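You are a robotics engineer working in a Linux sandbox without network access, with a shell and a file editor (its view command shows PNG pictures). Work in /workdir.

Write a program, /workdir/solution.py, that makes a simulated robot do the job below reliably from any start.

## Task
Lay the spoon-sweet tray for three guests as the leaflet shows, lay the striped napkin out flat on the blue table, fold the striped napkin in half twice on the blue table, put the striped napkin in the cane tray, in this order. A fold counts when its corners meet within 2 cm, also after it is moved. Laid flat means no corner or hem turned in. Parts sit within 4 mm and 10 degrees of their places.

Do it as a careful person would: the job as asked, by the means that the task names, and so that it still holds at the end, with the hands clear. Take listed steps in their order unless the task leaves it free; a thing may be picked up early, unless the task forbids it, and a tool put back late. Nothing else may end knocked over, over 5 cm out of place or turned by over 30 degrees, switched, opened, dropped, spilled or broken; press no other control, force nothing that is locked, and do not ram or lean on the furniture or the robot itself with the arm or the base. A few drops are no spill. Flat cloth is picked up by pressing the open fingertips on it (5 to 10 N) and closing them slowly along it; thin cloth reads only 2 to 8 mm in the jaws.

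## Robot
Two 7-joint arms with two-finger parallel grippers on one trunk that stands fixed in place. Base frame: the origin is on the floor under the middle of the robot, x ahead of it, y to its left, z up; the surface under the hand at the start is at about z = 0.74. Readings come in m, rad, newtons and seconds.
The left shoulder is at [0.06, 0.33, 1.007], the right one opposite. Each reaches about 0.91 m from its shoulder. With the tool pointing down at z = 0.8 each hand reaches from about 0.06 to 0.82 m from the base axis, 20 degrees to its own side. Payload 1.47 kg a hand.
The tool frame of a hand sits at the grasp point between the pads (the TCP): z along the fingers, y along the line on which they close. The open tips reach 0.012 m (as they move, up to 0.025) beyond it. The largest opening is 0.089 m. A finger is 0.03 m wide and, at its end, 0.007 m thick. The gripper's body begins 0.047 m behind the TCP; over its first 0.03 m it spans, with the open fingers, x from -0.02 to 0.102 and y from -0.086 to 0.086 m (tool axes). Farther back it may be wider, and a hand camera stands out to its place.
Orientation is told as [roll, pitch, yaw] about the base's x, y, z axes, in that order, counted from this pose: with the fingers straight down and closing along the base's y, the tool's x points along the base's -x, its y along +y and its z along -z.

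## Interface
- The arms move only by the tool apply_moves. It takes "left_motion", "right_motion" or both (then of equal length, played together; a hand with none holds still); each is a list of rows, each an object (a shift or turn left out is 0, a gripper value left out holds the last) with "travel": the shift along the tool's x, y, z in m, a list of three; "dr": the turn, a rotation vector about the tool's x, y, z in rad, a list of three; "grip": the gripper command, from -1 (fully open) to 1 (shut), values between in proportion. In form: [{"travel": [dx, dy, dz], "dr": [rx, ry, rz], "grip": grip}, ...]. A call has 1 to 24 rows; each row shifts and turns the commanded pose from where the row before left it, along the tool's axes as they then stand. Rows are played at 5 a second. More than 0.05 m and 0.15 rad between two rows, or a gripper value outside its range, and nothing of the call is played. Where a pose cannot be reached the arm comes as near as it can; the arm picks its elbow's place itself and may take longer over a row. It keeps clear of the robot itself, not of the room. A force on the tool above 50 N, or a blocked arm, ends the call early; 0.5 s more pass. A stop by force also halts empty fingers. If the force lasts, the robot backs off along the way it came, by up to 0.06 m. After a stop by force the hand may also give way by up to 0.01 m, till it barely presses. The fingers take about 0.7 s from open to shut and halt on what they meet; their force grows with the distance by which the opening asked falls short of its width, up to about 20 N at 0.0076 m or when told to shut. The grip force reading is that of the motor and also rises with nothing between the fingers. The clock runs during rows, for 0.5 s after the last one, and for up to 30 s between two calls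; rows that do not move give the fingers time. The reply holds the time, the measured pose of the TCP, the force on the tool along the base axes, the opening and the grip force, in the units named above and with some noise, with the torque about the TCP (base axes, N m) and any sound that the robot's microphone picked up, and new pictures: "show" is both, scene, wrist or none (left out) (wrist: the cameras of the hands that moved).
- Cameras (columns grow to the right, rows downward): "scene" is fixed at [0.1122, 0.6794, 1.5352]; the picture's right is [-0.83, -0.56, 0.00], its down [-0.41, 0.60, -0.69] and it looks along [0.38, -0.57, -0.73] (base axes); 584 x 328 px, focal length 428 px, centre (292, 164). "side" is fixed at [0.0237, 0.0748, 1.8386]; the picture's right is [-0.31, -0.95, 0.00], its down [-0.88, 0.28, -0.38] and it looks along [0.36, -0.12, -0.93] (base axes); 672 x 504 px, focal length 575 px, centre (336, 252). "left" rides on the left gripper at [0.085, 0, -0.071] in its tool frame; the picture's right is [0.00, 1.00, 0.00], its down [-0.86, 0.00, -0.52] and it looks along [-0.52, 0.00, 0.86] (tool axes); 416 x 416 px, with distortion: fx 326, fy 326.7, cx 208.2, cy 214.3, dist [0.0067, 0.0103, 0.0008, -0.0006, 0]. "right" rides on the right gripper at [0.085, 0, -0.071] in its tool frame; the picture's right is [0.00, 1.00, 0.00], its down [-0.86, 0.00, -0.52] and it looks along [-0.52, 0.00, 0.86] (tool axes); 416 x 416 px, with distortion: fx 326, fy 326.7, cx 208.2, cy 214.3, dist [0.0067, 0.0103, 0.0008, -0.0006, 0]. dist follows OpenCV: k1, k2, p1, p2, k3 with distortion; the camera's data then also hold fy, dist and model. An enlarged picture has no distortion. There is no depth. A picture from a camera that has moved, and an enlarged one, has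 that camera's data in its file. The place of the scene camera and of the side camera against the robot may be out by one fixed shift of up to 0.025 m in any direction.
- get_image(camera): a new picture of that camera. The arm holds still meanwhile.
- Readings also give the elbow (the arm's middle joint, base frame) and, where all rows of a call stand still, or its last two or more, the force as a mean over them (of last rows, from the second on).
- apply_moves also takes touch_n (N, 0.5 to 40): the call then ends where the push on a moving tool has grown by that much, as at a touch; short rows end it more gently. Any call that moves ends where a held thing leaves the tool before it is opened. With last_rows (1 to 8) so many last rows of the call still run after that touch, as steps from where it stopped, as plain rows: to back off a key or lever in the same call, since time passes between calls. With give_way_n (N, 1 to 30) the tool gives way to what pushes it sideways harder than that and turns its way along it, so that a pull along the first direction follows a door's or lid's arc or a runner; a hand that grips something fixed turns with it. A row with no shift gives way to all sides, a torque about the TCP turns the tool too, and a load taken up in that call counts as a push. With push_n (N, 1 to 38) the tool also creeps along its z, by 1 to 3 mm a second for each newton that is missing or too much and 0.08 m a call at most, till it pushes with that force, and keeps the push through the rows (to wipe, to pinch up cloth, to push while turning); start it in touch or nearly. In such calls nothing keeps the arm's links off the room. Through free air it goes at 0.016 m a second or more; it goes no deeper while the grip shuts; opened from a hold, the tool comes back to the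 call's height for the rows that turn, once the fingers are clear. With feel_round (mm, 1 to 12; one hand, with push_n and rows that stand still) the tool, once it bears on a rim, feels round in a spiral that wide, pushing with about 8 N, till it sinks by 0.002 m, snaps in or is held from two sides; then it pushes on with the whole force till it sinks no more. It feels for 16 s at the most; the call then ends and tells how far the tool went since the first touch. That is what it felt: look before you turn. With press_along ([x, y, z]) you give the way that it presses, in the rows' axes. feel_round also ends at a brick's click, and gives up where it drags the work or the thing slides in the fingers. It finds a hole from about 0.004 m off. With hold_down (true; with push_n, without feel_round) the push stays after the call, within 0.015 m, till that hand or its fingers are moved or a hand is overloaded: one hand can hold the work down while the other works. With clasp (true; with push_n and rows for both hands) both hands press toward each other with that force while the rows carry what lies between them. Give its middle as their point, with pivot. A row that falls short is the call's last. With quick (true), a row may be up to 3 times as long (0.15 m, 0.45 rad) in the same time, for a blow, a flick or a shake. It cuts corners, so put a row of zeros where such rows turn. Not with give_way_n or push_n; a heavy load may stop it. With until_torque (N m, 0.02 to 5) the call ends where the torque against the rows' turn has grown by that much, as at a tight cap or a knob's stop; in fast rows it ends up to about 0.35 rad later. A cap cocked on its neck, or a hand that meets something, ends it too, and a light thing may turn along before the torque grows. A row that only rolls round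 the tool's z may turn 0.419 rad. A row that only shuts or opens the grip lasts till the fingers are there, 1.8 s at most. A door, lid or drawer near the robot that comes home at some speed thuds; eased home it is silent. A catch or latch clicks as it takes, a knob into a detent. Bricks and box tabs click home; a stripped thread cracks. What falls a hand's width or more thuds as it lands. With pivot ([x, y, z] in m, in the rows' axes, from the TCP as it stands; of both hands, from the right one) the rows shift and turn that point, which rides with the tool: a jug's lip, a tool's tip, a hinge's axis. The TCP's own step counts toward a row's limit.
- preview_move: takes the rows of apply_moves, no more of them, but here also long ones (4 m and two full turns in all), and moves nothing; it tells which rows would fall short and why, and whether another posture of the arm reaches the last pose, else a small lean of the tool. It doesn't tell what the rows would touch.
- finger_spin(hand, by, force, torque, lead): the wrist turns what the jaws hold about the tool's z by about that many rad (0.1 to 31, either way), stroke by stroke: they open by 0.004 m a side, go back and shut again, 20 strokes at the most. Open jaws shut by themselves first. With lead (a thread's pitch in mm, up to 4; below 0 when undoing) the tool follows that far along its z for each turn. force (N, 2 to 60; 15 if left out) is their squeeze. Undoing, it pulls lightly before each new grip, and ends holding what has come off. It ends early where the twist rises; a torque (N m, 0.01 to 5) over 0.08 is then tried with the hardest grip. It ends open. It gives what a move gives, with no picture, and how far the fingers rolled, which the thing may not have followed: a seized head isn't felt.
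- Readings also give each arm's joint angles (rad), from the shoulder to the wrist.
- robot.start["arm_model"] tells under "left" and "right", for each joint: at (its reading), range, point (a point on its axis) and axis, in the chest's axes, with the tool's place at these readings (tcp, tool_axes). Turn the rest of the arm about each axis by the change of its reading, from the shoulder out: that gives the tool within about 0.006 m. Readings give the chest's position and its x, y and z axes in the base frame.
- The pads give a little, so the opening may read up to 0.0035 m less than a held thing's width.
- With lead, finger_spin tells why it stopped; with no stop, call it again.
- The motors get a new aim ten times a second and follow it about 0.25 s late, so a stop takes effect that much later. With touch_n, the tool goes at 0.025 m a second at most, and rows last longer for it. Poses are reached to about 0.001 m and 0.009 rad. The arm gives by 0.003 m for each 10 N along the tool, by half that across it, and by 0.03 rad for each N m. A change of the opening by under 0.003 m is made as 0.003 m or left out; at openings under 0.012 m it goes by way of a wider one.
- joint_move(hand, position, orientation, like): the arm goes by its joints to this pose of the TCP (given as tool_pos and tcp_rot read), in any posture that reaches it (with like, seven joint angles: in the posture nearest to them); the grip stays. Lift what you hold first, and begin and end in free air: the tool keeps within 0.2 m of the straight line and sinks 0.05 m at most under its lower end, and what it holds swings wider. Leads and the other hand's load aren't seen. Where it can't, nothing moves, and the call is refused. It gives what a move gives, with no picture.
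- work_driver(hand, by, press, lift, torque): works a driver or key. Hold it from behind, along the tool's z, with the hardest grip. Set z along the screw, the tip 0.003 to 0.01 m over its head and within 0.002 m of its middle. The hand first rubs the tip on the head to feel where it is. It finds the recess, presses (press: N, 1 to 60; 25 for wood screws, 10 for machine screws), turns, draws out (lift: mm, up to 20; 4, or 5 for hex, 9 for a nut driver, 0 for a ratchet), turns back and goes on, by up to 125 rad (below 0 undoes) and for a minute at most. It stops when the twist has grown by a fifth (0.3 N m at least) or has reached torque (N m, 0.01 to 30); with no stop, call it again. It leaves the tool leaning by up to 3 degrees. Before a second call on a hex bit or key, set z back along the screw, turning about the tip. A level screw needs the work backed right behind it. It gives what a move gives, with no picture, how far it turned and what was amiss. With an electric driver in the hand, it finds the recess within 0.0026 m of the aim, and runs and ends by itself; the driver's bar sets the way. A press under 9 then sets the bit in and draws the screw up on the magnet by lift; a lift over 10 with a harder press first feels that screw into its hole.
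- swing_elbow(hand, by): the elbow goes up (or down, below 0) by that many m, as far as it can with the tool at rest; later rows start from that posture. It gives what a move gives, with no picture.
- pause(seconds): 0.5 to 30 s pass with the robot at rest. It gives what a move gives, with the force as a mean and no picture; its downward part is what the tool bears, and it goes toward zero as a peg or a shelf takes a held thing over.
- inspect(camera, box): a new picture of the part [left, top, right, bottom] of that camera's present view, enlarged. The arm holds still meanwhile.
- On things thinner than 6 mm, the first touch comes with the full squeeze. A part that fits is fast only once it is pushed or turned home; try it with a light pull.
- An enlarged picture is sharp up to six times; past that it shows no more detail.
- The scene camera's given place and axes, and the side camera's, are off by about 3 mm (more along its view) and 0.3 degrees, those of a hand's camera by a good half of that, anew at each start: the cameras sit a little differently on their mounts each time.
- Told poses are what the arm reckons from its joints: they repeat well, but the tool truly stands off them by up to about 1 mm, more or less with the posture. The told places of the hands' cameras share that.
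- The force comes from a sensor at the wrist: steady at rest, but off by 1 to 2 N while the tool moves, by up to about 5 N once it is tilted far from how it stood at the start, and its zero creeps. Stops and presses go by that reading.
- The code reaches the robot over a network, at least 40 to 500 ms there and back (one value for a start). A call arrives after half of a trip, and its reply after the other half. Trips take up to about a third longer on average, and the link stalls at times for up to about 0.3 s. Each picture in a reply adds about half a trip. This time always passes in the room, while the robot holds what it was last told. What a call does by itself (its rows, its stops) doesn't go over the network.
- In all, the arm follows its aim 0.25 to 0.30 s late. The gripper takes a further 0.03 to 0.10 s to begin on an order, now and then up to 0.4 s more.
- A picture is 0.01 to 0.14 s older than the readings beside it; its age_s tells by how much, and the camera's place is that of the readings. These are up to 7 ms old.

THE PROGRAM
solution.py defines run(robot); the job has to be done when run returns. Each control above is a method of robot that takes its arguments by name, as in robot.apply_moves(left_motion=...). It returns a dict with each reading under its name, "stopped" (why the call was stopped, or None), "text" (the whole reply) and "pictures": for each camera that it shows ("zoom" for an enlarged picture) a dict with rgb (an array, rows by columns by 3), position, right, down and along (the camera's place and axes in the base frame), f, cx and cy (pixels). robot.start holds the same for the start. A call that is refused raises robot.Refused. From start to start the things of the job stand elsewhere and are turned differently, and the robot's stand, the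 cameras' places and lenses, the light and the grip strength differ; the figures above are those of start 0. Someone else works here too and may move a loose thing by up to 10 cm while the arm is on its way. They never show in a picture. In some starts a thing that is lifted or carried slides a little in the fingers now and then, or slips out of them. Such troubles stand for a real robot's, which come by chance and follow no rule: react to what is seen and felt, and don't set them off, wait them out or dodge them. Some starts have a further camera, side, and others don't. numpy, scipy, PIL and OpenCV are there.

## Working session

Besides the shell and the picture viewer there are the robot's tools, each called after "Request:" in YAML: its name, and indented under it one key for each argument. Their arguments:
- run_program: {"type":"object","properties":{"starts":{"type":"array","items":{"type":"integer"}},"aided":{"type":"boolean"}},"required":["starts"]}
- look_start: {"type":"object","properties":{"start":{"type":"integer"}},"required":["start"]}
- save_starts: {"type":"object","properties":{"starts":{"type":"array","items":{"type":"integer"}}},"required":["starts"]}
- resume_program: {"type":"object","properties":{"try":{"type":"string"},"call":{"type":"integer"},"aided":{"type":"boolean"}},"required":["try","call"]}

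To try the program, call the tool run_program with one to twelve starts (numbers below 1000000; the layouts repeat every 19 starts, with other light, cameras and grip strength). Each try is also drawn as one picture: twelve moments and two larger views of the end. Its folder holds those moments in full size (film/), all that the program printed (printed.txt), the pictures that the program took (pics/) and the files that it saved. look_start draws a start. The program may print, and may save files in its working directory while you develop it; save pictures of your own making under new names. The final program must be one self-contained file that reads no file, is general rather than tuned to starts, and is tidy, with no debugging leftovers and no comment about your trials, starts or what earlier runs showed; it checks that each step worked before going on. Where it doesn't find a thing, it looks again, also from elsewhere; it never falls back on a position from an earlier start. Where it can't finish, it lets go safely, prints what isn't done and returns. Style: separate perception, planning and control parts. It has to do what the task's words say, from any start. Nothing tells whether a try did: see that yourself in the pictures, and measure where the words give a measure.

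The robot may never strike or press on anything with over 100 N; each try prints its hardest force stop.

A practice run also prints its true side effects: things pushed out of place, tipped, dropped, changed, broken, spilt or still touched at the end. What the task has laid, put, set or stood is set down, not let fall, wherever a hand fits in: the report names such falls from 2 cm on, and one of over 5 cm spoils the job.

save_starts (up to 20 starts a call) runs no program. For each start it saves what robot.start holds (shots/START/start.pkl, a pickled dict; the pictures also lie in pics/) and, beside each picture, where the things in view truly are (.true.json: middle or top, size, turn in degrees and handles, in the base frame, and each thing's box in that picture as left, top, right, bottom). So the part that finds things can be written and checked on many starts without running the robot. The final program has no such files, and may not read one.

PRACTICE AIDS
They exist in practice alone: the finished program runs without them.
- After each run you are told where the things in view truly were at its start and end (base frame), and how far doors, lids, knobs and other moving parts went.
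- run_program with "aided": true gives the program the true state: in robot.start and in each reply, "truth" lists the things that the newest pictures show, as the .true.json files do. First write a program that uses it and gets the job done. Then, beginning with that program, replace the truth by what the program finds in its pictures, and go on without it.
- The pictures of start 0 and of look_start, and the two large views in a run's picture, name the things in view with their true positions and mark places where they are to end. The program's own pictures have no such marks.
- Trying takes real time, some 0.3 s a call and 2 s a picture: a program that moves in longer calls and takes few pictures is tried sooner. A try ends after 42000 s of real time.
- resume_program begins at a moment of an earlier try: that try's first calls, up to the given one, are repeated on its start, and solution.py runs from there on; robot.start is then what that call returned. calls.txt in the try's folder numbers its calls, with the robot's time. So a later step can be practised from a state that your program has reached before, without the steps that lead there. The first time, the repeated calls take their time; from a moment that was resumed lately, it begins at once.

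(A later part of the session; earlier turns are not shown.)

```bash
cd /workdir; ls dev; wc -l dev/p*.py
```

```text
_var.py
base.py
build.py
cam.py
cl.py
cs.sh
debug.py
ed.py
flat.pk
layouts.pk
lib.py
m1.py
m2.py
m3.py
m4.py
m5.py
m6.py
m7.py
m8.py
maps.py
mk.sh
mock.py
mont.py
moves.py
n1.py
n2.py
n3.py
old
ortho.py
p1_geometry.py
p2_perception.py
p2b_napkin.py
p3_planning.py
p3b_napkin.py
p4_control.py
p5_tray.py
p6_napkin.py
p9_run.py
pk.py
raw.py
snaps.py
state_157.pk
sum.sh
t1.py
t10.py
t11.py
t12.py
t13.py
t14.py
t15.py
t16.py
t17.py
t18.py
t19.py
t2.py
t20.py
t21.py
t22.py
t22b.py
t23.py
t24.py
t25.py
t26.py
t27.py
t28.py
t29.py
t3.py
t30.py
t31.py
t32.py
t33.py
t34.py
t4.py
t5.py
t6.py
t7.py
t8.py
t9.py
tickets
x_measure.py
x_survey.py
xa.py
xb.py
xc.py
xd.py
xe.py
xf.py
xg.py
xh.py
xlib.py
xlib2.py
xw.py
  167 dev/p1_geometry.py
  435 dev/p2_perception.py
  146 dev/p2b_napkin.py
  154 dev/p3_planning.py
  355 dev/p3b_napkin.py
  209 dev/p4_control.py
  217 dev/p5_tray.py
  300 dev/p6_napkin.py
   12 dev/p9_run.py
    7 dev/pk.py
 2002 total
```

```bash
cd /workdir; cat dev/p6_napkin.py
```

```text
OPT = dict(rounds=22, run=0.02, dip=0.008, wipe=8, gap=0.0016, again=False)


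class NapkinFolder:
    """Spreads the napkin, folds it twice and lays it in the cane tray."""

    def __init__(self, bench):
        self.bench, self.arms, self.scene = bench, bench.arms, bench.scene
        self.site = self.basket_home = self.spine = self.doubted = None
        self.last_held, self.wiped, self.last_share, self.stalls = [], [], None, 0

    def tidy_away(self):
        self.make_room()
        try:
            self.fold_and_stow()
        finally:
            persist("the cane tray is not back in its place", self.slide_basket, self.basket_home)

    def fold_and_stow(self):
        """Goes on from each shape that looks right, and back to spreading from any other."""
        folds = 0
        for _ in range(OPT['rounds']):
            cloth = self.view()
            try:
                if not cloth.lies_folded(folds):
                    folds = 0
                    self.flatten(cloth)
                elif folds < 2:
                    self.fold(cloth, folds)
                    folds += 1
                elif OPT['again']:
                    folds = 0
                    self.stow(cloth)
                    note('ALL DONE')
                    self.fetch(stripes_in(self.find_basket(), self.scene))
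                else:
                    return self.stow(cloth)
            except Setback as setback:
                note('SETBACK', setback)
                continue
        raise Trouble("the napkin is not " + ("laid flat and folded", "folded twice", "in the cane tray")[folds])

    def make_room(self):
        """Chooses where the napkin is to lie, and slides the cane tray away from there for the time being."""
        bench, scene = self.bench, self.scene
        bench.take_turn("right")
        bench.calibrate("right", scene.basket)
        others = [solid for solid in scene.solids() if solid is not scene.basket]
        self.site, self.basket_home = plan_site(scene.table, others), scene.basket.xy.copy()
        note('SITE', self.site.xy, self.site.yaw)
        aside = scene.basket.xy + plan_shift(scene.basket, self.site, scene.table, others)
        persist("the cane tray is in the napkin's way", self.slide_basket, aside)

    def find_basket(self):
        bench, scene = self.bench, self.scene
        bench.take_turn("right")
        bench.travel("right", overview_pose("right", scene.basket.xy, 0.33), MAX_OPENING)
        view = bench.look("right")
        if not scene.refresh(view, scene.basket):
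            bench.survey()
            raise Setback("the cane tray is not where it was")
        return view

    def slide_basket(self, goal):
        arms, bench, basket = self.arms, self.bench, self.scene.basket
        for _ in range(3):
            self.find_basket()
            basket = self.scene.basket
            shift = goal - basket.xy
            if np.linalg.norm(shift) < 0.012:
                return
            grasp = rim_grasp(basket, shift, [solid for solid in self.scene.solids() if solid is not basket])
            bench.travel("right", grasp.at_height(0.08), 0.022)
            arms.go("right", grasp.at_height(0.055))
            if arms.go("right", grasp, touch_n=5) == "done":
                arms.set_opening(["right"], 0.0, rows=4)
                note('RIM', arms.opening("right"), shift)
                if arms.opening("right") > 0.003:
                    arms.go("right", arms.pose("right").moved(shift), speed=0.1)
                    basket.xy = basket.xy + arms.pose("right").xy - grasp.xy
                arms.set_opening(["right"], 0.016)
            arms.go("right", arms.pose("right").at_height(0.09))
        raise Setback("it does not follow the hand")

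    def view(self):
        """Looks down on the napkin, from other places again until all of it is in the picture."""
        bench, scene = self.bench, self.scene
        for turn in (0.0, 0.0, 0.7, -0.7, 0.0):
            bench.take_turn("right")
            bench.travel("right", overview_pose("right", scene.napkin, 0.46, turn), MAX_OPENING)
            self.arms.unwind("right")
            cloth = Cloth([bench.look("right")], Grid.around(scene.napkin, 0.3, 0.001), scene)
            if cloth.found:
                scene.napkin = cloth.centre
            else:
                bench.survey()
            if cloth.whole:
                note('CLOTH', cloth, self.arms.robot.n)
                return cloth
        raise Trouble("the napkin is not to be seen in full")

    def touch_down(self, hand):
        """Lowers the fingertips until they touch close over the table."""
        for _ in range(3):
            self.arms.go(hand, self.arms.pose(hand).at_height(0.015), speed=0.02, touch_n=2)
            if self.arms.pose(hand).height < TIP_LENGTH + 0.007:
                break

    def work_jaws(self, shifts, opening, push, rows):
        """Opens or shuts jaws that press on the table, while the hands shift over it."""
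        arms = self.arms
        for hand in shifts:
            self.touch_down(hand)
        ramps = {hand: np.linspace(grip_command(arms.opening(hand)), grip_command(opening), rows + 1)[1:] for hand in shifts}
        steps = {hand: [*(shift @ arms.pose(hand).R[:2, :2] / rows).tolist(), 0.0] for hand, shift in shifts.items()}
        arms.play({hand: [STILL] * int(push / 5 + 1) + [{"grip": float(grip), "travel": steps[hand]} for grip in ramp]
                   for hand, ramp in ramps.items()}, push_n=push)

    def come_over(self, cloth, poses, opening):
        """Brings the hands close over poses on the cloth, if it still lies as it was seen."""
        hands = sorted(poses, reverse=True)
        for hand in hands:
            self.bench.travel(hand, poses[hand].at_height(0.13 if reach_margin(hand, poses[hand]) > 0.02 else 0.075), opening)
        if cloth and not cloth.same_as(self.doubted) and not cloth.agrees_with(self.bench.look(hands[0]), self.scene):
            self.doubted = cloth
            raise Setback("it was moved")
        self.doubted = None
        self.arms.follow({hand: [poses[hand].at_height(0.042)] for hand in hands}, speed=0.12)

    def pinch_up(self, cloth, carry, thickness=0.0006):
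        """Pinches the cloth where a carry begins."""
        arms, hands, style = self.arms, list(carry.pinches), next(iter(carry.pinches.values())).style
        self.come_over(cloth, {hand: carry.start_pose(hand) for hand in hands}, style.opening)
        self.work_jaws({hand: pinch.shift for hand, pinch in carry.pinches.items()}, 0.0, style.push, 8)
        for _ in range(3):
            unshut = [hand for hand in hands if arms.squeeze(hand) < 10]
            if unshut:
                arms.set_opening(unshut, 0.0, rows=1, push_n=style.push)
        note('PINCH', *['%s%.1f' % (hand[0], 1000 * arms.opening(hand)) for hand in hands], carry.margin, style)
        if min(arms.opening(hand) for hand in hands) < thickness:
            self.undo_pinches(carry)
            raise Setback("the jaws missed it")

    def undo_pinches(self, carry):
        """Opens the jaws on the table, so that the cloth between the fingers lies flat again."""
        shifts = {hand: -turn2(self.arms.pose(hand).yaw - carry.start_pose(hand).yaw) @ pinch.shift
                  for hand, pinch in carry.pinches.items()}
        self.work_jaws(shifts, next(iter(carry.pinches.values())).style.opening, 3, 6)
        self.rise(shifts)

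    def rise(self, hands):
        self.arms.follow({hand: [self.arms.pose(hand).moved(up=0.07)] for hand in hands}, speed=0.15)

    def trace(self, carry, lines, speed=0.15):
        """Takes the hands along lines, also on from where a call ended early."""
        ways = carry.poses(lines)
        lead = next(iter(ways))
        while ways[lead]:
            outcome = self.arms.follow(ways, speed)
            if outcome in ("done", "blocked"):
                break
            note('TRACE', outcome)
            nearest = np.argmin([dist(pose.p, self.arms.pose(lead).p) for pose in ways[lead]])
            ways = {hand: way[max(nearest, 1):] for hand, way in ways.items()}

    def stretch(self, carry):
        """Draws the hands apart until the hem between them is taut, and gives the span at which it just is not."""
        arms = self.arms
        arms.follow(carry.poses(carry.down[:1]), speed=0.012, touch_n=2)
        tips = [arms.pose(hand).p + TIP_LENGTH * arms.pose(hand).R[:, 2] for hand in HANDS]
        taut = (arms.force("right") - arms.force("left")) @ unit(tips[0] - tips[1]) / 2
        note('SPAN', carry.up[-1].span, dist(*tips), taut)
        return dist(*tips) - 0.003 - 0.001 * np.clip(taut, 0, 10)

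    def flatten(self, cloth):
        """Wipes a flaw out of a napkin that is nearly flat, turns it over where that did not help, and spreads any other."""
        flaw = cloth.flaw()
        if cloth.share > 0.94 and DEEPEST_FLAWS[0] <= flaw.depth < 0.028:
            wipe = plan_wipe(flaw, self.scene.solids())
            if wipe.margin > 0 and all(dist(flaw.xy, spot) > 0.04 for spot in self.wiped):
                return self.wipe(cloth, flaw, wipe)
            hems = [hem for hem in hems_of(cloth) if dist(hem.middle, flaw.xy) > 0.24]
            turning = plan_turning(cloth, hems, self.site, self.scene.table, self.scene.solids())
            if turning and turning.margin > -0.002:
                return self.turn_over(cloth, turning)
        self.spread(cloth)

    def wipe(self, cloth, flaw, wipe):
        arms, hand = self.arms, wipe.hand
        note('WIPE', hand, flaw, wipe.margin)
        self.bench.take_turn(hand)
        self.come_over(cloth, {hand: wipe.poses[0]}, WIPE_OPENINGS[0])
        self.touch_down(hand)
        rows = [dict(row_between(a, b), grip=grip_command(opening))
                for a, b, opening in zip(wipe.poses, wipe.poses[1:], WIPE_OPENINGS[1:])]
        arms.play({hand: [STILL] * 4 + rows}, push_n=OPT['wipe'])
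        note('TORQUE', np.dot(arms.readings[hand + '_ft_torque'], np.append(turn2(np.pi / 2) @ flaw.outward, 0)), arms.pose(hand).lean @ flaw.outward, wipe.poses[-1].lean @ flaw.outward)
        self.rise([hand])
        note('TORQUE0', np.dot(arms.readings[hand + '_ft_torque'], np.append(turn2(np.pi / 2) @ flaw.outward, 0)))
        self.wiped.append(flaw.xy)

    def turn_over(self, cloth, carry):
        """Lays the napkin with its free hem upside down, for the next spreading to take it by that hem."""
        note('FLIP', carry.down[-1], carry.margin)
        self.pinch_up(cloth, carry)
        self.trace(carry, carry.up + carry.down)
        self.undo_pinches(carry)
        self.scene.napkin, self.last_held, self.wiped, self.last_share = self.site.xy, [carry.down[2].end(hand) for hand in HANDS], [], 0.4

    def spread(self, cloth):
        """Lays the napkin out by two of its tips, or else by one. Where that brings no gain, the pinch is varied."""
        first, self.wiped = self.last_share is None, []
        self.stalls = 0 if first or cloth.share > min(self.last_share + 0.06, 0.85) else self.stalls + 1
        self.last_share = cloth.share
        style = OTHER_STYLES[(self.stalls - 1) % len(OTHER_STYLES)] if self.stalls else PLAIN
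        carry = None if first or self.stalls % 4 == 3 else self.choose_spreading(cloth, style)
        if carry:
            self.pinch_up(cloth, carry)
            self.last_held = [carry.down[-1].end(hand) for hand in HANDS]
            self.trace(carry, carry.up, 0.18)
            span = self.stretch(carry)
            self.trace(carry, [replace(line, span=span) for line in carry.down])
        else:
            tip = max(cloth.tips(), key=lambda tip: min(tip.turn, 1.0) + 2 * tip.likeness * (not first) - 8 * dist(tip.xy, (0.2, 0.0)))
            carry = plan_tug(cloth, tip, style, 0.3 if self.stalls > 1 or cloth.share < 0.3 else 0.0, self.site, self.scene.solids())
            note('TUG', tip, carry.down[0], carry.margin)
            self.pinch_up(cloth, carry)
            self.last_held = []
            self.trace(carry, carry.up + carry.down, 0.15)
        self.undo_pinches(carry)
        self.scene.napkin = self.site.xy

    def choose_spreading(self, cloth, style):
        """The carry by the likeliest hem that both hands reach, rather not the one that was held last."""
        def merit(pair):
            again = sum(any(dist(tip.xy, spot) < 0.07 for spot in self.last_held) for tip in pair)
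            return edge_merit(cloth, *pair) - 0.3 * again

        pairs = [pair for pair in itertools.permutations(cloth.tips(), 2) if merit(pair) > -0.5
                 and abs(wrap(Line.between(pair[0].xy, pair[1].xy).yaw - self.site.yaw)) < 2.1]
        for left, right in sorted(pairs, key=merit, reverse=True):
            carry = plan_spreading(cloth, left, right, style, self.site, self.scene.solids())
            note('EDGE', left, right, merit((left, right)), carry.margin)
            if carry.margin > -0.002:
                return carry

    def fold(self, cloth, folds):
        carry = plan_fold(cloth, FOLD_STYLES[folds], self.site, self.scene.table, self.scene.solids())
        if not carry:
            self.spread(cloth)
            raise Setback("it lies out of reach")
        note('FOLD', carry.up[0], carry.down[-1], carry.margin)
        self.pinch_up(cloth, carry)
        self.trace(carry, carry.up + carry.down, 0.12)
        self.release(carry)

    def release(self, carry):
        """Draws the leaning fingers off the spine of a fold."""
        arms = self.arms
        arms.set_opening(HANDS, 0.012 + max(map(arms.opening, HANDS)), rows=3)
        arms.follow({hand: [pose.at(pose.p - 0.035 * pose.R[:, 2]), pose.at(pose.p - 0.05 * pose.R[:, 2] + 0.06 * UP)]
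                     for hand, pose in zip(HANDS, map(arms.pose, HANDS))}, speed=0.1)
        arms.set_opening(HANDS, 0.04)
        self.spine = bearing(carry.down[-1].middle - carry.down[0].middle)
        self.scene.napkin, self.last_held, self.wiped, self.last_share = carry.down[-1].middle - 0.05 * heading(self.spine), [], [], 1.0

    def stow(self, cloth):
        scene = self.scene

        def planned():
            return plan_stowing(cloth, self.spine, scene.basket, [solid for solid in scene.solids() if solid is not scene.basket])

        self.find_basket()
        carry = planned()
        note('STOW', carry.down[-1], carry.margin)
        self.pinch_up(cloth, carry, 0.003)
        self.trace(carry, carry.up, 0.1)
        before = scene.basket.xy
        hanging = Thing(Kind("napkin", (0.03, 0.07), 0.0, 0.1), carry.up[-1].middle, carry.up[-1].yaw, 0.04)
        scene.refresh(self.bench.look("right"), scene.basket, [hanging], least_shift=0.012)
        if dist(before, scene.basket.xy) > 0:
            carry = planned()
            self.trace(carry, carry.up[-1:], 0.1)
        self.trace(carry, carry.down, 0.1)
        self.undo_pinches(carry)
        stripes = stripes_in(self.find_basket(), scene)
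        note('SNAP stowed', self.arms.robot.n, stripes and (stripes.kind.half, scene.basket.inward(stripes.xy)))
        if not lies_stowed(stripes, scene.basket):
            self.fetch(stripes)
            raise Setback("it does not lie folded in the cane tray")

    def fetch(self, stripes):
        """Takes the napkin back to its site, if it lies on the cane tray."""
        if stripes:
            carry = plan_fetching(stripes, self.scene.basket, self.site, self.scene.solids())
            self.pinch_up(None, carry)
            self.trace(carry, carry.up + carry.down)
            self.undo_pinches(carry)
```

```bash
cd /workdir; cat dev/p3b_napkin.py
```

```text
FINGERTIP = patch(np.linspace(-0.014, 0.014, 15), np.linspace(0.0005, 0.0065, 4))
STOW_OPENING = 0.06
WIPE_OPENINGS = np.linspace(0.01, 0.066, 12)
TIP_LENGTH = 0.025


@dataclass
class Style:
    """A way to pinch: a light push well inside the edge takes the top layer alone, a firm one takes all.
    `cover` is the share of each fingertip that lies on the cloth; `turn` turns the jaws from across a hem to along it."""
    opening: float
    push: float
    cover: float = 1.0
    inset: float = 0.0
    turn: float = 0.0


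PLAIN = Style(0.038, 6, 0.55)
OTHER_STYLES = [Style(0.038, 3, inset=0.004), Style(0.038, 4, 0.5, turn=np.pi / 2), PLAIN,
                Style(0.044, 3, inset=0.025), Style(0.05, 7, inset=0.012)]
FOLD_STYLES = [Style(0.037, 7), Style(0.04, 12)]


def plan_site(table, solids):
    """Where the napkin can lie flat with room round it and in reach of both hands."""
    ground, grid = Grid((0.05, -0.75), (0.95, 0.55), 0.002), Grid((0.3, -0.5), (0.7, 0.3), 0.004)
    free = 0.01 - table.gap(ground.xy)
    for solid in solids:
        free = np.minimum(free, solid.gap(ground.xy) - 0.2 * np.clip(solid.lift + solid.kind.height - 0.04, 0, 0.12))
    steps, best = np.linspace(-0.5, 0.5, 14) * NAPKIN_SIDE, None
    for yaw in np.arange(-0.4, 0.7, 0.05):
        site = Thing(NAPKIN, np.zeros(2), yaw)
        room = ground.read(free, grid.xy[:, :, None] + site.outward(patch(steps, steps))).min(-1)
        reach = np.ones(grid.shape)
        for hand, end in itertools.product(HANDS, (-1, 1)):
            out = np.linalg.norm(grid.xy + site.outward((end * 0.13, SIDE[hand] * 0.12)) - SHOULDER[hand][:2], axis=-1)
            reach = np.minimum(reach, np.minimum(0.70 - out, out - 0.24))
        merit = np.minimum(room, 0.03) + 0.05 * room + 0.2 * np.minimum(reach, 0.1) + np.minimum(reach, 0.02) - 0.02 * abs(yaw)
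        cell = np.unravel_index(merit.argmax(), grid.shape)
        if best is None or merit[cell] > best[0]:
            best = merit[cell], Thing(NAPKIN, grid.xy[cell], yaw)
    return best[1]


def overview_pose(hand, spot, distance, turn=0.0):
    """A pose that looks straight down on a spot, or at a slant where that is out of reach."""
    yaw = bearing(spot - SHOULDER[hand][:2]) + np.pi + turn
    poses = [viewing_pose(lifted(spot, 0), distance, yaw, slant, 0.1) for slant in (0.1, 0.0, 0.2, -0.1, 0.3, -0.2, -0.35)]
    return max(poses, key=lambda pose: min(reach_margin(hand, pose), 0.02))


def plan_shift(basket, site, table, solids):
    """The shortest way to slide the cane tray well clear of the napkin's site."""
    shifts = [length * heading(angle) for length in np.arange(0, 0.3, 0.01) for angle in np.arange(-2.4, -0.4, 0.15)]

    def room(shift):
        edge = np.vstack([Thing(BASKET, basket.xy + part * shift, basket.yaw).corners() for part in (0.5, 1.0)])
        return min(site.gap(edge[len(edge) // 2:]).min() - 0.08, 2 * (0.03 - table.gap(edge).max()),
                   0.66 - dist(basket.xy + shift, SHOULDER["right"][:2]),
                   *(solid.gap(edge).min() - 0.01 for solid in solids), 0.0)

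    return max(shifts, key=room)


def rim_grasp(basket, shift, solids):
    """The pose with the jaws astride a wall of the cane tray that is best in reach before and after a shift."""
    def merit(pose):
        ends = [pose, pose.moved(shift)]
        return (min(*(reach_margin("right", end) for end in ends), 0.04) - 0.03 * abs(unit(pose.xy - basket.xy) @ turn2(np.pi / 2) @ unit(shift))
                + min(clearance(ends, hand_points(0.03), solids).min(), 0.02))

    return max((Pose(lifted(basket.xy + 0.092 * heading(wall), 0.037), wall + turn)
                for wall in basket.yaw + np.arange(4) * np.pi / 2 for turn in (-np.pi / 2, np.pi / 2)), key=merit)


def fingertips_at(hand, xy, height, yaw, lean):
    """The pose with the shut fingertips at a point, leaning along the arm as far as its reach asks for."""
    out, best = unit(xy - SHOULDER[hand][:2]), None
    for extra in sorted(np.linspace(-0.7, 0.7, 15), key=abs) if height > 0.03 else (0.0,):
        pose = Pose([0, 0, 0], yaw, lean + extra * out)
        pose = pose.at(lifted(xy, height) - TIP_LENGTH * pose.R[:, 2])
        margin = reach_margin(hand, pose)
        if best is None or margin > best[0]:
            best = margin, pose
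        if margin > 0.02:
            break
    return best[1]


@dataclass
class Line:
    """The level line between the hands' fingertips. Its yaw is the way ahead, with the left hand on the left;
    `tilt` leans the fingers that way. A line without span is one hand's place."""
    middle: np.ndarray
    yaw: float
    span: float
    height: float = 0.0
    tilt: float = 0.0

    @staticmethod
    def between(left, right):
        return Line((left + right) / 2, bearing(left - right) - np.pi / 2, dist(left, right))

    def end(self, hand):
        return self.middle + SIDE[hand] * self.span / 2 * heading(self.yaw + np.pi / 2)

    def moved(self, ahead, height, tilt=0.0):
        return replace(self, middle=self.middle + ahead * heading(self.yaw), height=height, tilt=tilt)

    def pose(self, hand, turn):
        return fingertips_at(hand, self.end(hand), self.height, self.yaw + turn, self.tilt * heading(self.yaw))


def hoist(first, last):
    """Lines that lead from the table up to where the cloth hangs, rising before they go across."""
    return [Line(first.middle + (last.middle - first.middle) * t ** 1.5, first.yaw + (last.yaw - first.yaw) * t ** 1.5,
                 first.span, first.height + (last.height - first.height) * np.sin(t * np.pi / 2))
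            for t in np.linspace(0, 1, 7)[1:]]


def touching_down(last, way, length, run, dip=0.008):
    """The two lines between which hanging cloth first touches the table, while it is already on its way."""
    lower = last.moved(-way * (length - dip + run - 0.007), length - dip)
    return [lower.moved(-way * 2.3 * (dip + 0.014), length + 0.014), lower]


def drape(last, way, length, run, dip=0.008):
    """Lines along which cloth of a length, hanging from the hands, is drawn onto the table in the way ahead (1)
    or back (-1), and is drawn on by `run` to straighten it."""
    return touching_down(last, way, length, run, dip) + [
        last.moved(-way * 0.035, 0.035, last.tilt), last.moved(0, last.height + 0.012, last.tilt), last]


@dataclass
class Pinch:
    """Where open jaws press on the cloth, and how the hand moves while they shut."""
    xy: np.ndarray
    closing: np.ndarray
    style: Style
    shift: np.ndarray = (0.0, 0.0)


def pinch_near(cloth, xy, closing, style):
    """The spot nearest to a point at which both open fingertips lie on the cloth."""
    spots = xy + patch(*[np.arange(-0.07, 0.07, 0.0015)] * 2)
    axes = np.array([turn2(np.pi / 2) @ closing, closing])
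    tips = [spots[:, None] + side * (FINGERTIP + (0, style.opening / 2)) @ axes for side in (-1, 1)]
    covered = np.min([(cloth.grid.read(cloth.inside, tip) > style.inset).mean(1) for tip in tips], 0)
    return spots[(np.linalg.norm(spots - xy, axis=1) + np.maximum(style.cover - covered, 0)).argmin()]


@dataclass
class Carry:
    """Cloth is pinched, taken up along some lines and laid down along others; `turns` are the tools' yaws on a line."""
    pinches: dict
    turns: dict
    up: list
    down: list
    margin: float

    def start_pose(self, hand):
        return Pose(lifted(self.pinches[hand].xy, TIP_LENGTH), bearing(self.pinches[hand].closing) + np.pi / 2)

    def poses(self, lines):
        return {hand: [line.pose(hand, turn) for line in lines] for hand, turn in self.turns.items()}


def plan_carry(pinches, first, up, down, solids):
    """Turns each tool the way round that leaves the most room to its joints, to the things about and to the other arm."""
    options, best = {hand: [] for hand in pinches}, None
    for (hand, pinch), sign in itertools.product(pinches.items(), (1, -1)):
        turn = bearing(sign * pinch.closing) + np.pi / 2 - first.yaw
        poses = [Pose(lifted(pinch.xy, TIP_LENGTH), first.yaw + turn)] + [line.pose(hand, turn) for line in up + down]
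        twists = np.array([arm_posture(hand, pose)[2] for pose in poses])
        swept = poses[:1] + [a.mix(b, t) for a, b in zip(poses, poses[1:]) for t in np.arange(1, 0, -0.03 / max(dist(a.p, b.p), 0.03))]
        margin = min(*(reach_margin(hand, pose) for pose in poses), 2 - np.abs(np.diff(twists)).max(initial=0),
                     clearance(swept, hand_points(pinch.style.opening), solids).min() + 0.005)
        options[hand].append((replace(pinch, closing=sign * pinch.closing), turn, poses, margin, np.abs(twists - np.pi).max()))
    for choice in itertools.product(*options.values()):
        chosen, turns, tracks, margins, twists = zip(*choice)
        apart = [arms_apart(dict(zip(pinches, poses))) - 0.004 for poses in zip(*tracks) if len(poses) == 2]
        margin = min([*margins, *apart])
        merit = min(margin, 0.015) - 0.001 * sum(twists)
        if best is None or merit > best[0]:
            best = merit, Carry(dict(zip(pinches, chosen)), dict(zip(pinches, turns)), up, down, margin)
    return best[1]


def plan_tug(cloth, tip, style, hanging, site, solids):
    """One hand draws a tip of the napkin across its site: low over the table, or with a length of it hanging."""
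    across = turn2(np.pi / 2) @ tip.outward
    pinch, carries = Pinch(pinch_near(cloth, tip.xy, across, replace(style, cover=style.cover ** 2)), across, style), []
    first = Line(pinch.xy, bearing(tip.outward), 0.0)
    for swing, radius in itertools.product((1.1, 1.4, 0.7, 1.8, 0.0, -0.7, -1.4, -1.8, 2.4, -2.4), (0.14, 0.1)):
        last = Line(site.xy + radius * heading(first.yaw + swing), first.yaw + (1 if hanging else 0.6) * swing, 0.0, 0.006)
        down = drape(last, 1, hanging, 0.0) if hanging else [replace(last, height=0.025), last]
        up = hoist(first, down[0]) if hanging else [replace(first, height=0.025)]
        carries.append(plan_carry({"right": pinch}, first, up, down, solids))
        if carries[-1].margin > 0.008:
            break
    return max(carries, key=lambda carry: carry.margin)


def hem_pinches(cloth, hem, style):
    """Pinches that plough up the ends of a hem, the line that the hands then hold,
    the way ahead (1) or back (-1) that leads out of the napkin, and how much of it will hang."""
    way, pinches = -np.sign((cloth.centre - hem.middle) @ heading(hem.yaw)), {}
    for hand in HANDS:
        inward = -way * heading(hem.yaw + way * SIDE[hand] * style.turn)
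        pinches[hand] = Pinch(pinch_near(cloth, hem.end(hand), inward, style), inward, style, inward * style.opening / 2)
    first = Line.between(*(pinches[hand].xy + pinches[hand].shift for hand in HANDS))
    return pinches, first, way, NAPKIN_SIDE - style.opening * np.cos(style.turn) - style.inset - 0.005


def plan_spreading(cloth, left, right, style, site, solids, face=1):
    """Both hands take two tips, let the napkin hang from them, and draw it onto its site."""
    (pinches, first, way, hanging), carries = hem_pinches(cloth, Line.between(left.xy, right.xy), style), []
    way *= face
    for run, aside in ((0.04, 0.0), (0.02, 0.0), (0.0, 0.0), (0.0, 0.025)):
        last = Line(site.outward((way * (hanging - NAPKIN_SIDE / 2), aside)), first.yaw + wrap(site.yaw - first.yaw), first.span, 0.004)
        down = drape(last, way, hanging, run)
        widest = [replace(line, span=NAPKIN_SIDE + 0.006) for line in down]
        carries.append(plan_carry(pinches, first, hoist(first, down[0]), widest, solids))
        if carries[-1].margin > 0.008:
            break
    return max(carries, key=lambda carry: carry.margin)


@dataclass
class Wipe:
    """The poses in which, as the jaws open, one finger keeps pressing on its spot and the other skims outward."""
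    hand: str
    poses: list
    margin: float


def plan_wipe(flaw, solids):
    anchor, wipes = lifted(flaw.xy - 0.073 * flaw.outward, 0.001), []
    for hand, side in itertools.product(HANDS[::-1], (1, -1)):
        poses = []
        for opening in WIPE_OPENINGS:
            lean = flaw.outward * np.arcsin(OPT['gap'] / (opening + 0.007))
            pose = Pose([0, 0, 0], bearing(side * flaw.outward) - np.pi / 2, lean)
            poses.append(pose.at(anchor - pose.R @ (0.0, -side * (opening / 2 + 0.007), tip_length(opening))))
        margin = min(*(room_alone(hand, pose.moved(up=up)) for pose in poses[::len(poses) - 1] for up in (0.0, 0.05)),
                     *(clearance([pose], hand_points(opening), solids)[0] for pose, opening in zip(poses, WIPE_OPENINGS)))
        wipes.append(Wipe(hand, poses, margin))
    return max(wipes, key=lambda wipe: min(wipe.margin, 0.01))


def edge_merit(cloth, a, b):
    """How likely two tips are the ends of one of the napkin's hems."""
    length, ahead = dist(a.xy, b.xy), turn2(np.pi / 2) @ unit(b.xy - a.xy)
    across = (cloth.outline - a.xy) @ ahead
    beyond = min(across.max(), -across.min())
    if length < 0.12:
        return -np.inf
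    return (sum(tip.likeness + 0.5 * min(tip.turn, 1.4) for tip in (a, b)) - 25 * beyond
            - 6 * max(NAPKIN_SIDE - 0.005 - length, 0) - 30 * max(length - NAPKIN_SIDE - 0.012, 0))


def hems_of(cloth):
    """The sides of a four-cornered outline, each both ways round."""
    corners = cloth.corners()
    return [Line.between(corners[k], corners[k - step]) for k in range(4) for step in (1, 3)]


def plan_turning(cloth, hems, site, table, solids):
    """Both hands let the napkin hang by one of these hems, lay its lower part down on its face,
    and the rest back over that."""
    carries = []
    for hem, shift in itertools.product(hems, patch((0.0, -0.04, 0.04), (0.02, -0.01))):
        pinches, first, way, hanging = hem_pinches(cloth, replace(hem, span=hem.span - 0.008), PLAIN)
        if abs(wrap(first.yaw - site.yaw)) < 2.2:
            middle, upper = Line(site.outward(shift), first.yaw + wrap(site.yaw - first.yaw), first.span), hanging - 0.17
            turning = middle.moved(-way * 0.115, upper + 0.004)
            down = touching_down(turning.moved(-way * upper, 0), -way, hanging, 0.04) + [
                turning, middle.moved(-way * 0.03, 0.03), middle.moved(0, 0.018), middle.moved(0, 0.008)]
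            carries.append(plan_carry(pinches, first, hoist(first, down[0]), down, solids))
            if carries[-1].margin > 0.006:
                break
    return max(carries, key=lambda carry: carry.margin, default=None)


def fold_pinches(line, style):
    return {hand: Pinch(line.end(hand), heading(line.yaw), style) for hand in HANDS}


def middle_lines(cloth):
    """The lines that the napkin can be folded along, each both ways round, with the length of the halves."""
    corners = cloth.frame()
    middles = (corners + np.roll(corners, -1, 0)) / 2
    lines = [(Line.between(middles[k], middles[k - 2]), dist(middles[k - 1], middles[k - 3]) / 2) for k in range(4)]
    return [(replace(line, span=line.span - (0.016 if line.span > 0.75 * NAPKIN_SIDE else 0.008)), length)
            for line, length in lines if line.span < 2.4 * length]


def plan_fold(cloth, style, site, table, solids):
    """Both hands pinch up the ends of a middle line, let the halves hang together, and draw them onto the table:
    on the left of the site, where both hands reach, and turned so that they can take the next middle line."""
    options, best = [], None
    for first, length in middle_lines(cloth):
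        if abs(wrap(first.yaw - site.yaw)) < 2.2 and plan_carry(fold_pinches(first, style), first, [], [], solids).margin > -0.005:
            options += [(first, length, *choice) for choice in itertools.product(
                np.linspace(-1.75, 1.75, 15), (-1, 1), patch((0.0, 0.04, -0.04), (0.06, 0.1, 0.02)), (1.0, 0.7))]
    for first, length, swing, way, shift, part in sorted(options, key=lambda o: abs(o[2]) + 8 * (1 - o[5]) + 10 * dist(o[4], (0, 0.06))):
        half = Thing(Kind("napkin", (length / 2, first.span / 2 + 0.008), 0.0, 0.0), site.outward(shift), first.yaw + swing)
        ground = np.vstack([half.corners(), half.corners() - way * (OPT['run'] + OPT['dip']) * np.append(heading(half.yaw), 0)])
        margin = min(-table.gap(half.corners()).max() - 0.005, *(solid.gap(ground).min() - 0.01 for solid in solids))
        if best and margin < min(best.margin, 0.01):
            continue
        if first.span > 0.75 * NAPKIN_SIDE:
            lines = [Line(half.xy, half.yaw + turn, length - 0.008) for turn in (-np.pi / 2, np.pi / 2)]
            margin = min(margin, max(plan_carry(fold_pinches(line, style), line, [], [], solids).margin for line in lines) - 0.005)
        if best and margin < min(best.margin, 0.01):
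            continue
        hanging, raised = length - style.opening / 2, replace(first, height=0.1)
        last = Line(half.outward((way * (hanging - length / 2), 0)), half.yaw, first.span - 0.003, 0.008, -way * 0.5 * part)
        down = drape(last, way, hanging, OPT["run"], OPT["dip"])
        carry = plan_carry(fold_pinches(first, style), first, [raised] + hoist(raised, down[0])[1::2], down, solids)
        carry.margin = min(carry.margin, margin)
        if best is None or carry.margin > best.margin:
            best = carry
        if best.margin > 0.008:
            break
    return best


def plan_stowing(cloth, spine, basket, solids):
    """One hand ploughs up the middle of the last fold's spine, which lies in a known way from the napkin's middle,
    and draws the napkin into the cane tray."""
    box = cloth.box()
    yaw = spine + wrap(box.yaw - spine, np.pi / 2)
    ahead, hanging, carries = heading(yaw), NAPKIN_SIDE / 2 + 0.003 - STOW_OPENING, []
    hem = (cloth.outline - box.xy) @ np.array([ahead, heading(yaw + np.pi / 2)]).T
    edge = box.xy + hem[np.abs(hem[:, 1]) < 0.015, 0].max() * ahead
    pinch = Pinch(edge + (0.003 - STOW_OPENING / 2) * ahead, -ahead, Style(STOW_OPENING, 8), -ahead * STOW_OPENING / 2)
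    first = Line(pinch.xy + pinch.shift, yaw, 0.0)
    for turn in sorted(wrap(basket.yaw - yaw, np.pi / 2) + np.arange(-2, 3) * np.pi / 2, key=abs):
        last = Line(basket.xy + (hanging - NAPKIN_SIDE / 4 + 0.008) * heading(yaw + turn), yaw + turn, 0.0, 0.01)
        down = drape(last, 1, hanging + 0.005, 0.02)
        up = [replace(first, height=0.05), replace(first, height=0.14), replace(down[0], height=0.14)]
        carries.append(plan_carry({"right": pinch}, first, up, down, solids))
    return max(carries, key=lambda carry: min(carry.margin, 0.01))


def plan_fetching(stripes, basket, site, solids):
    """One hand lifts the napkin out of the cane tray by any part, and draws it onto its site."""
    xy = basket.outward(np.clip(basket.inward(stripes.xy), -0.04, 0.04))
    first = Line(xy, bearing(site.xy - xy), 0.0)
    down = drape(Line(site.xy + 0.08 * heading(first.yaw), first.yaw, 0.0, 0.006), 1, 0.18, 0.0)
    pinch = Pinch(xy, heading(basket.yaw), Style(0.05, 10))
    return plan_carry({"right": pinch}, first, [replace(first, height=0.25)], down, [solid for solid in solids if solid is not basket])
```

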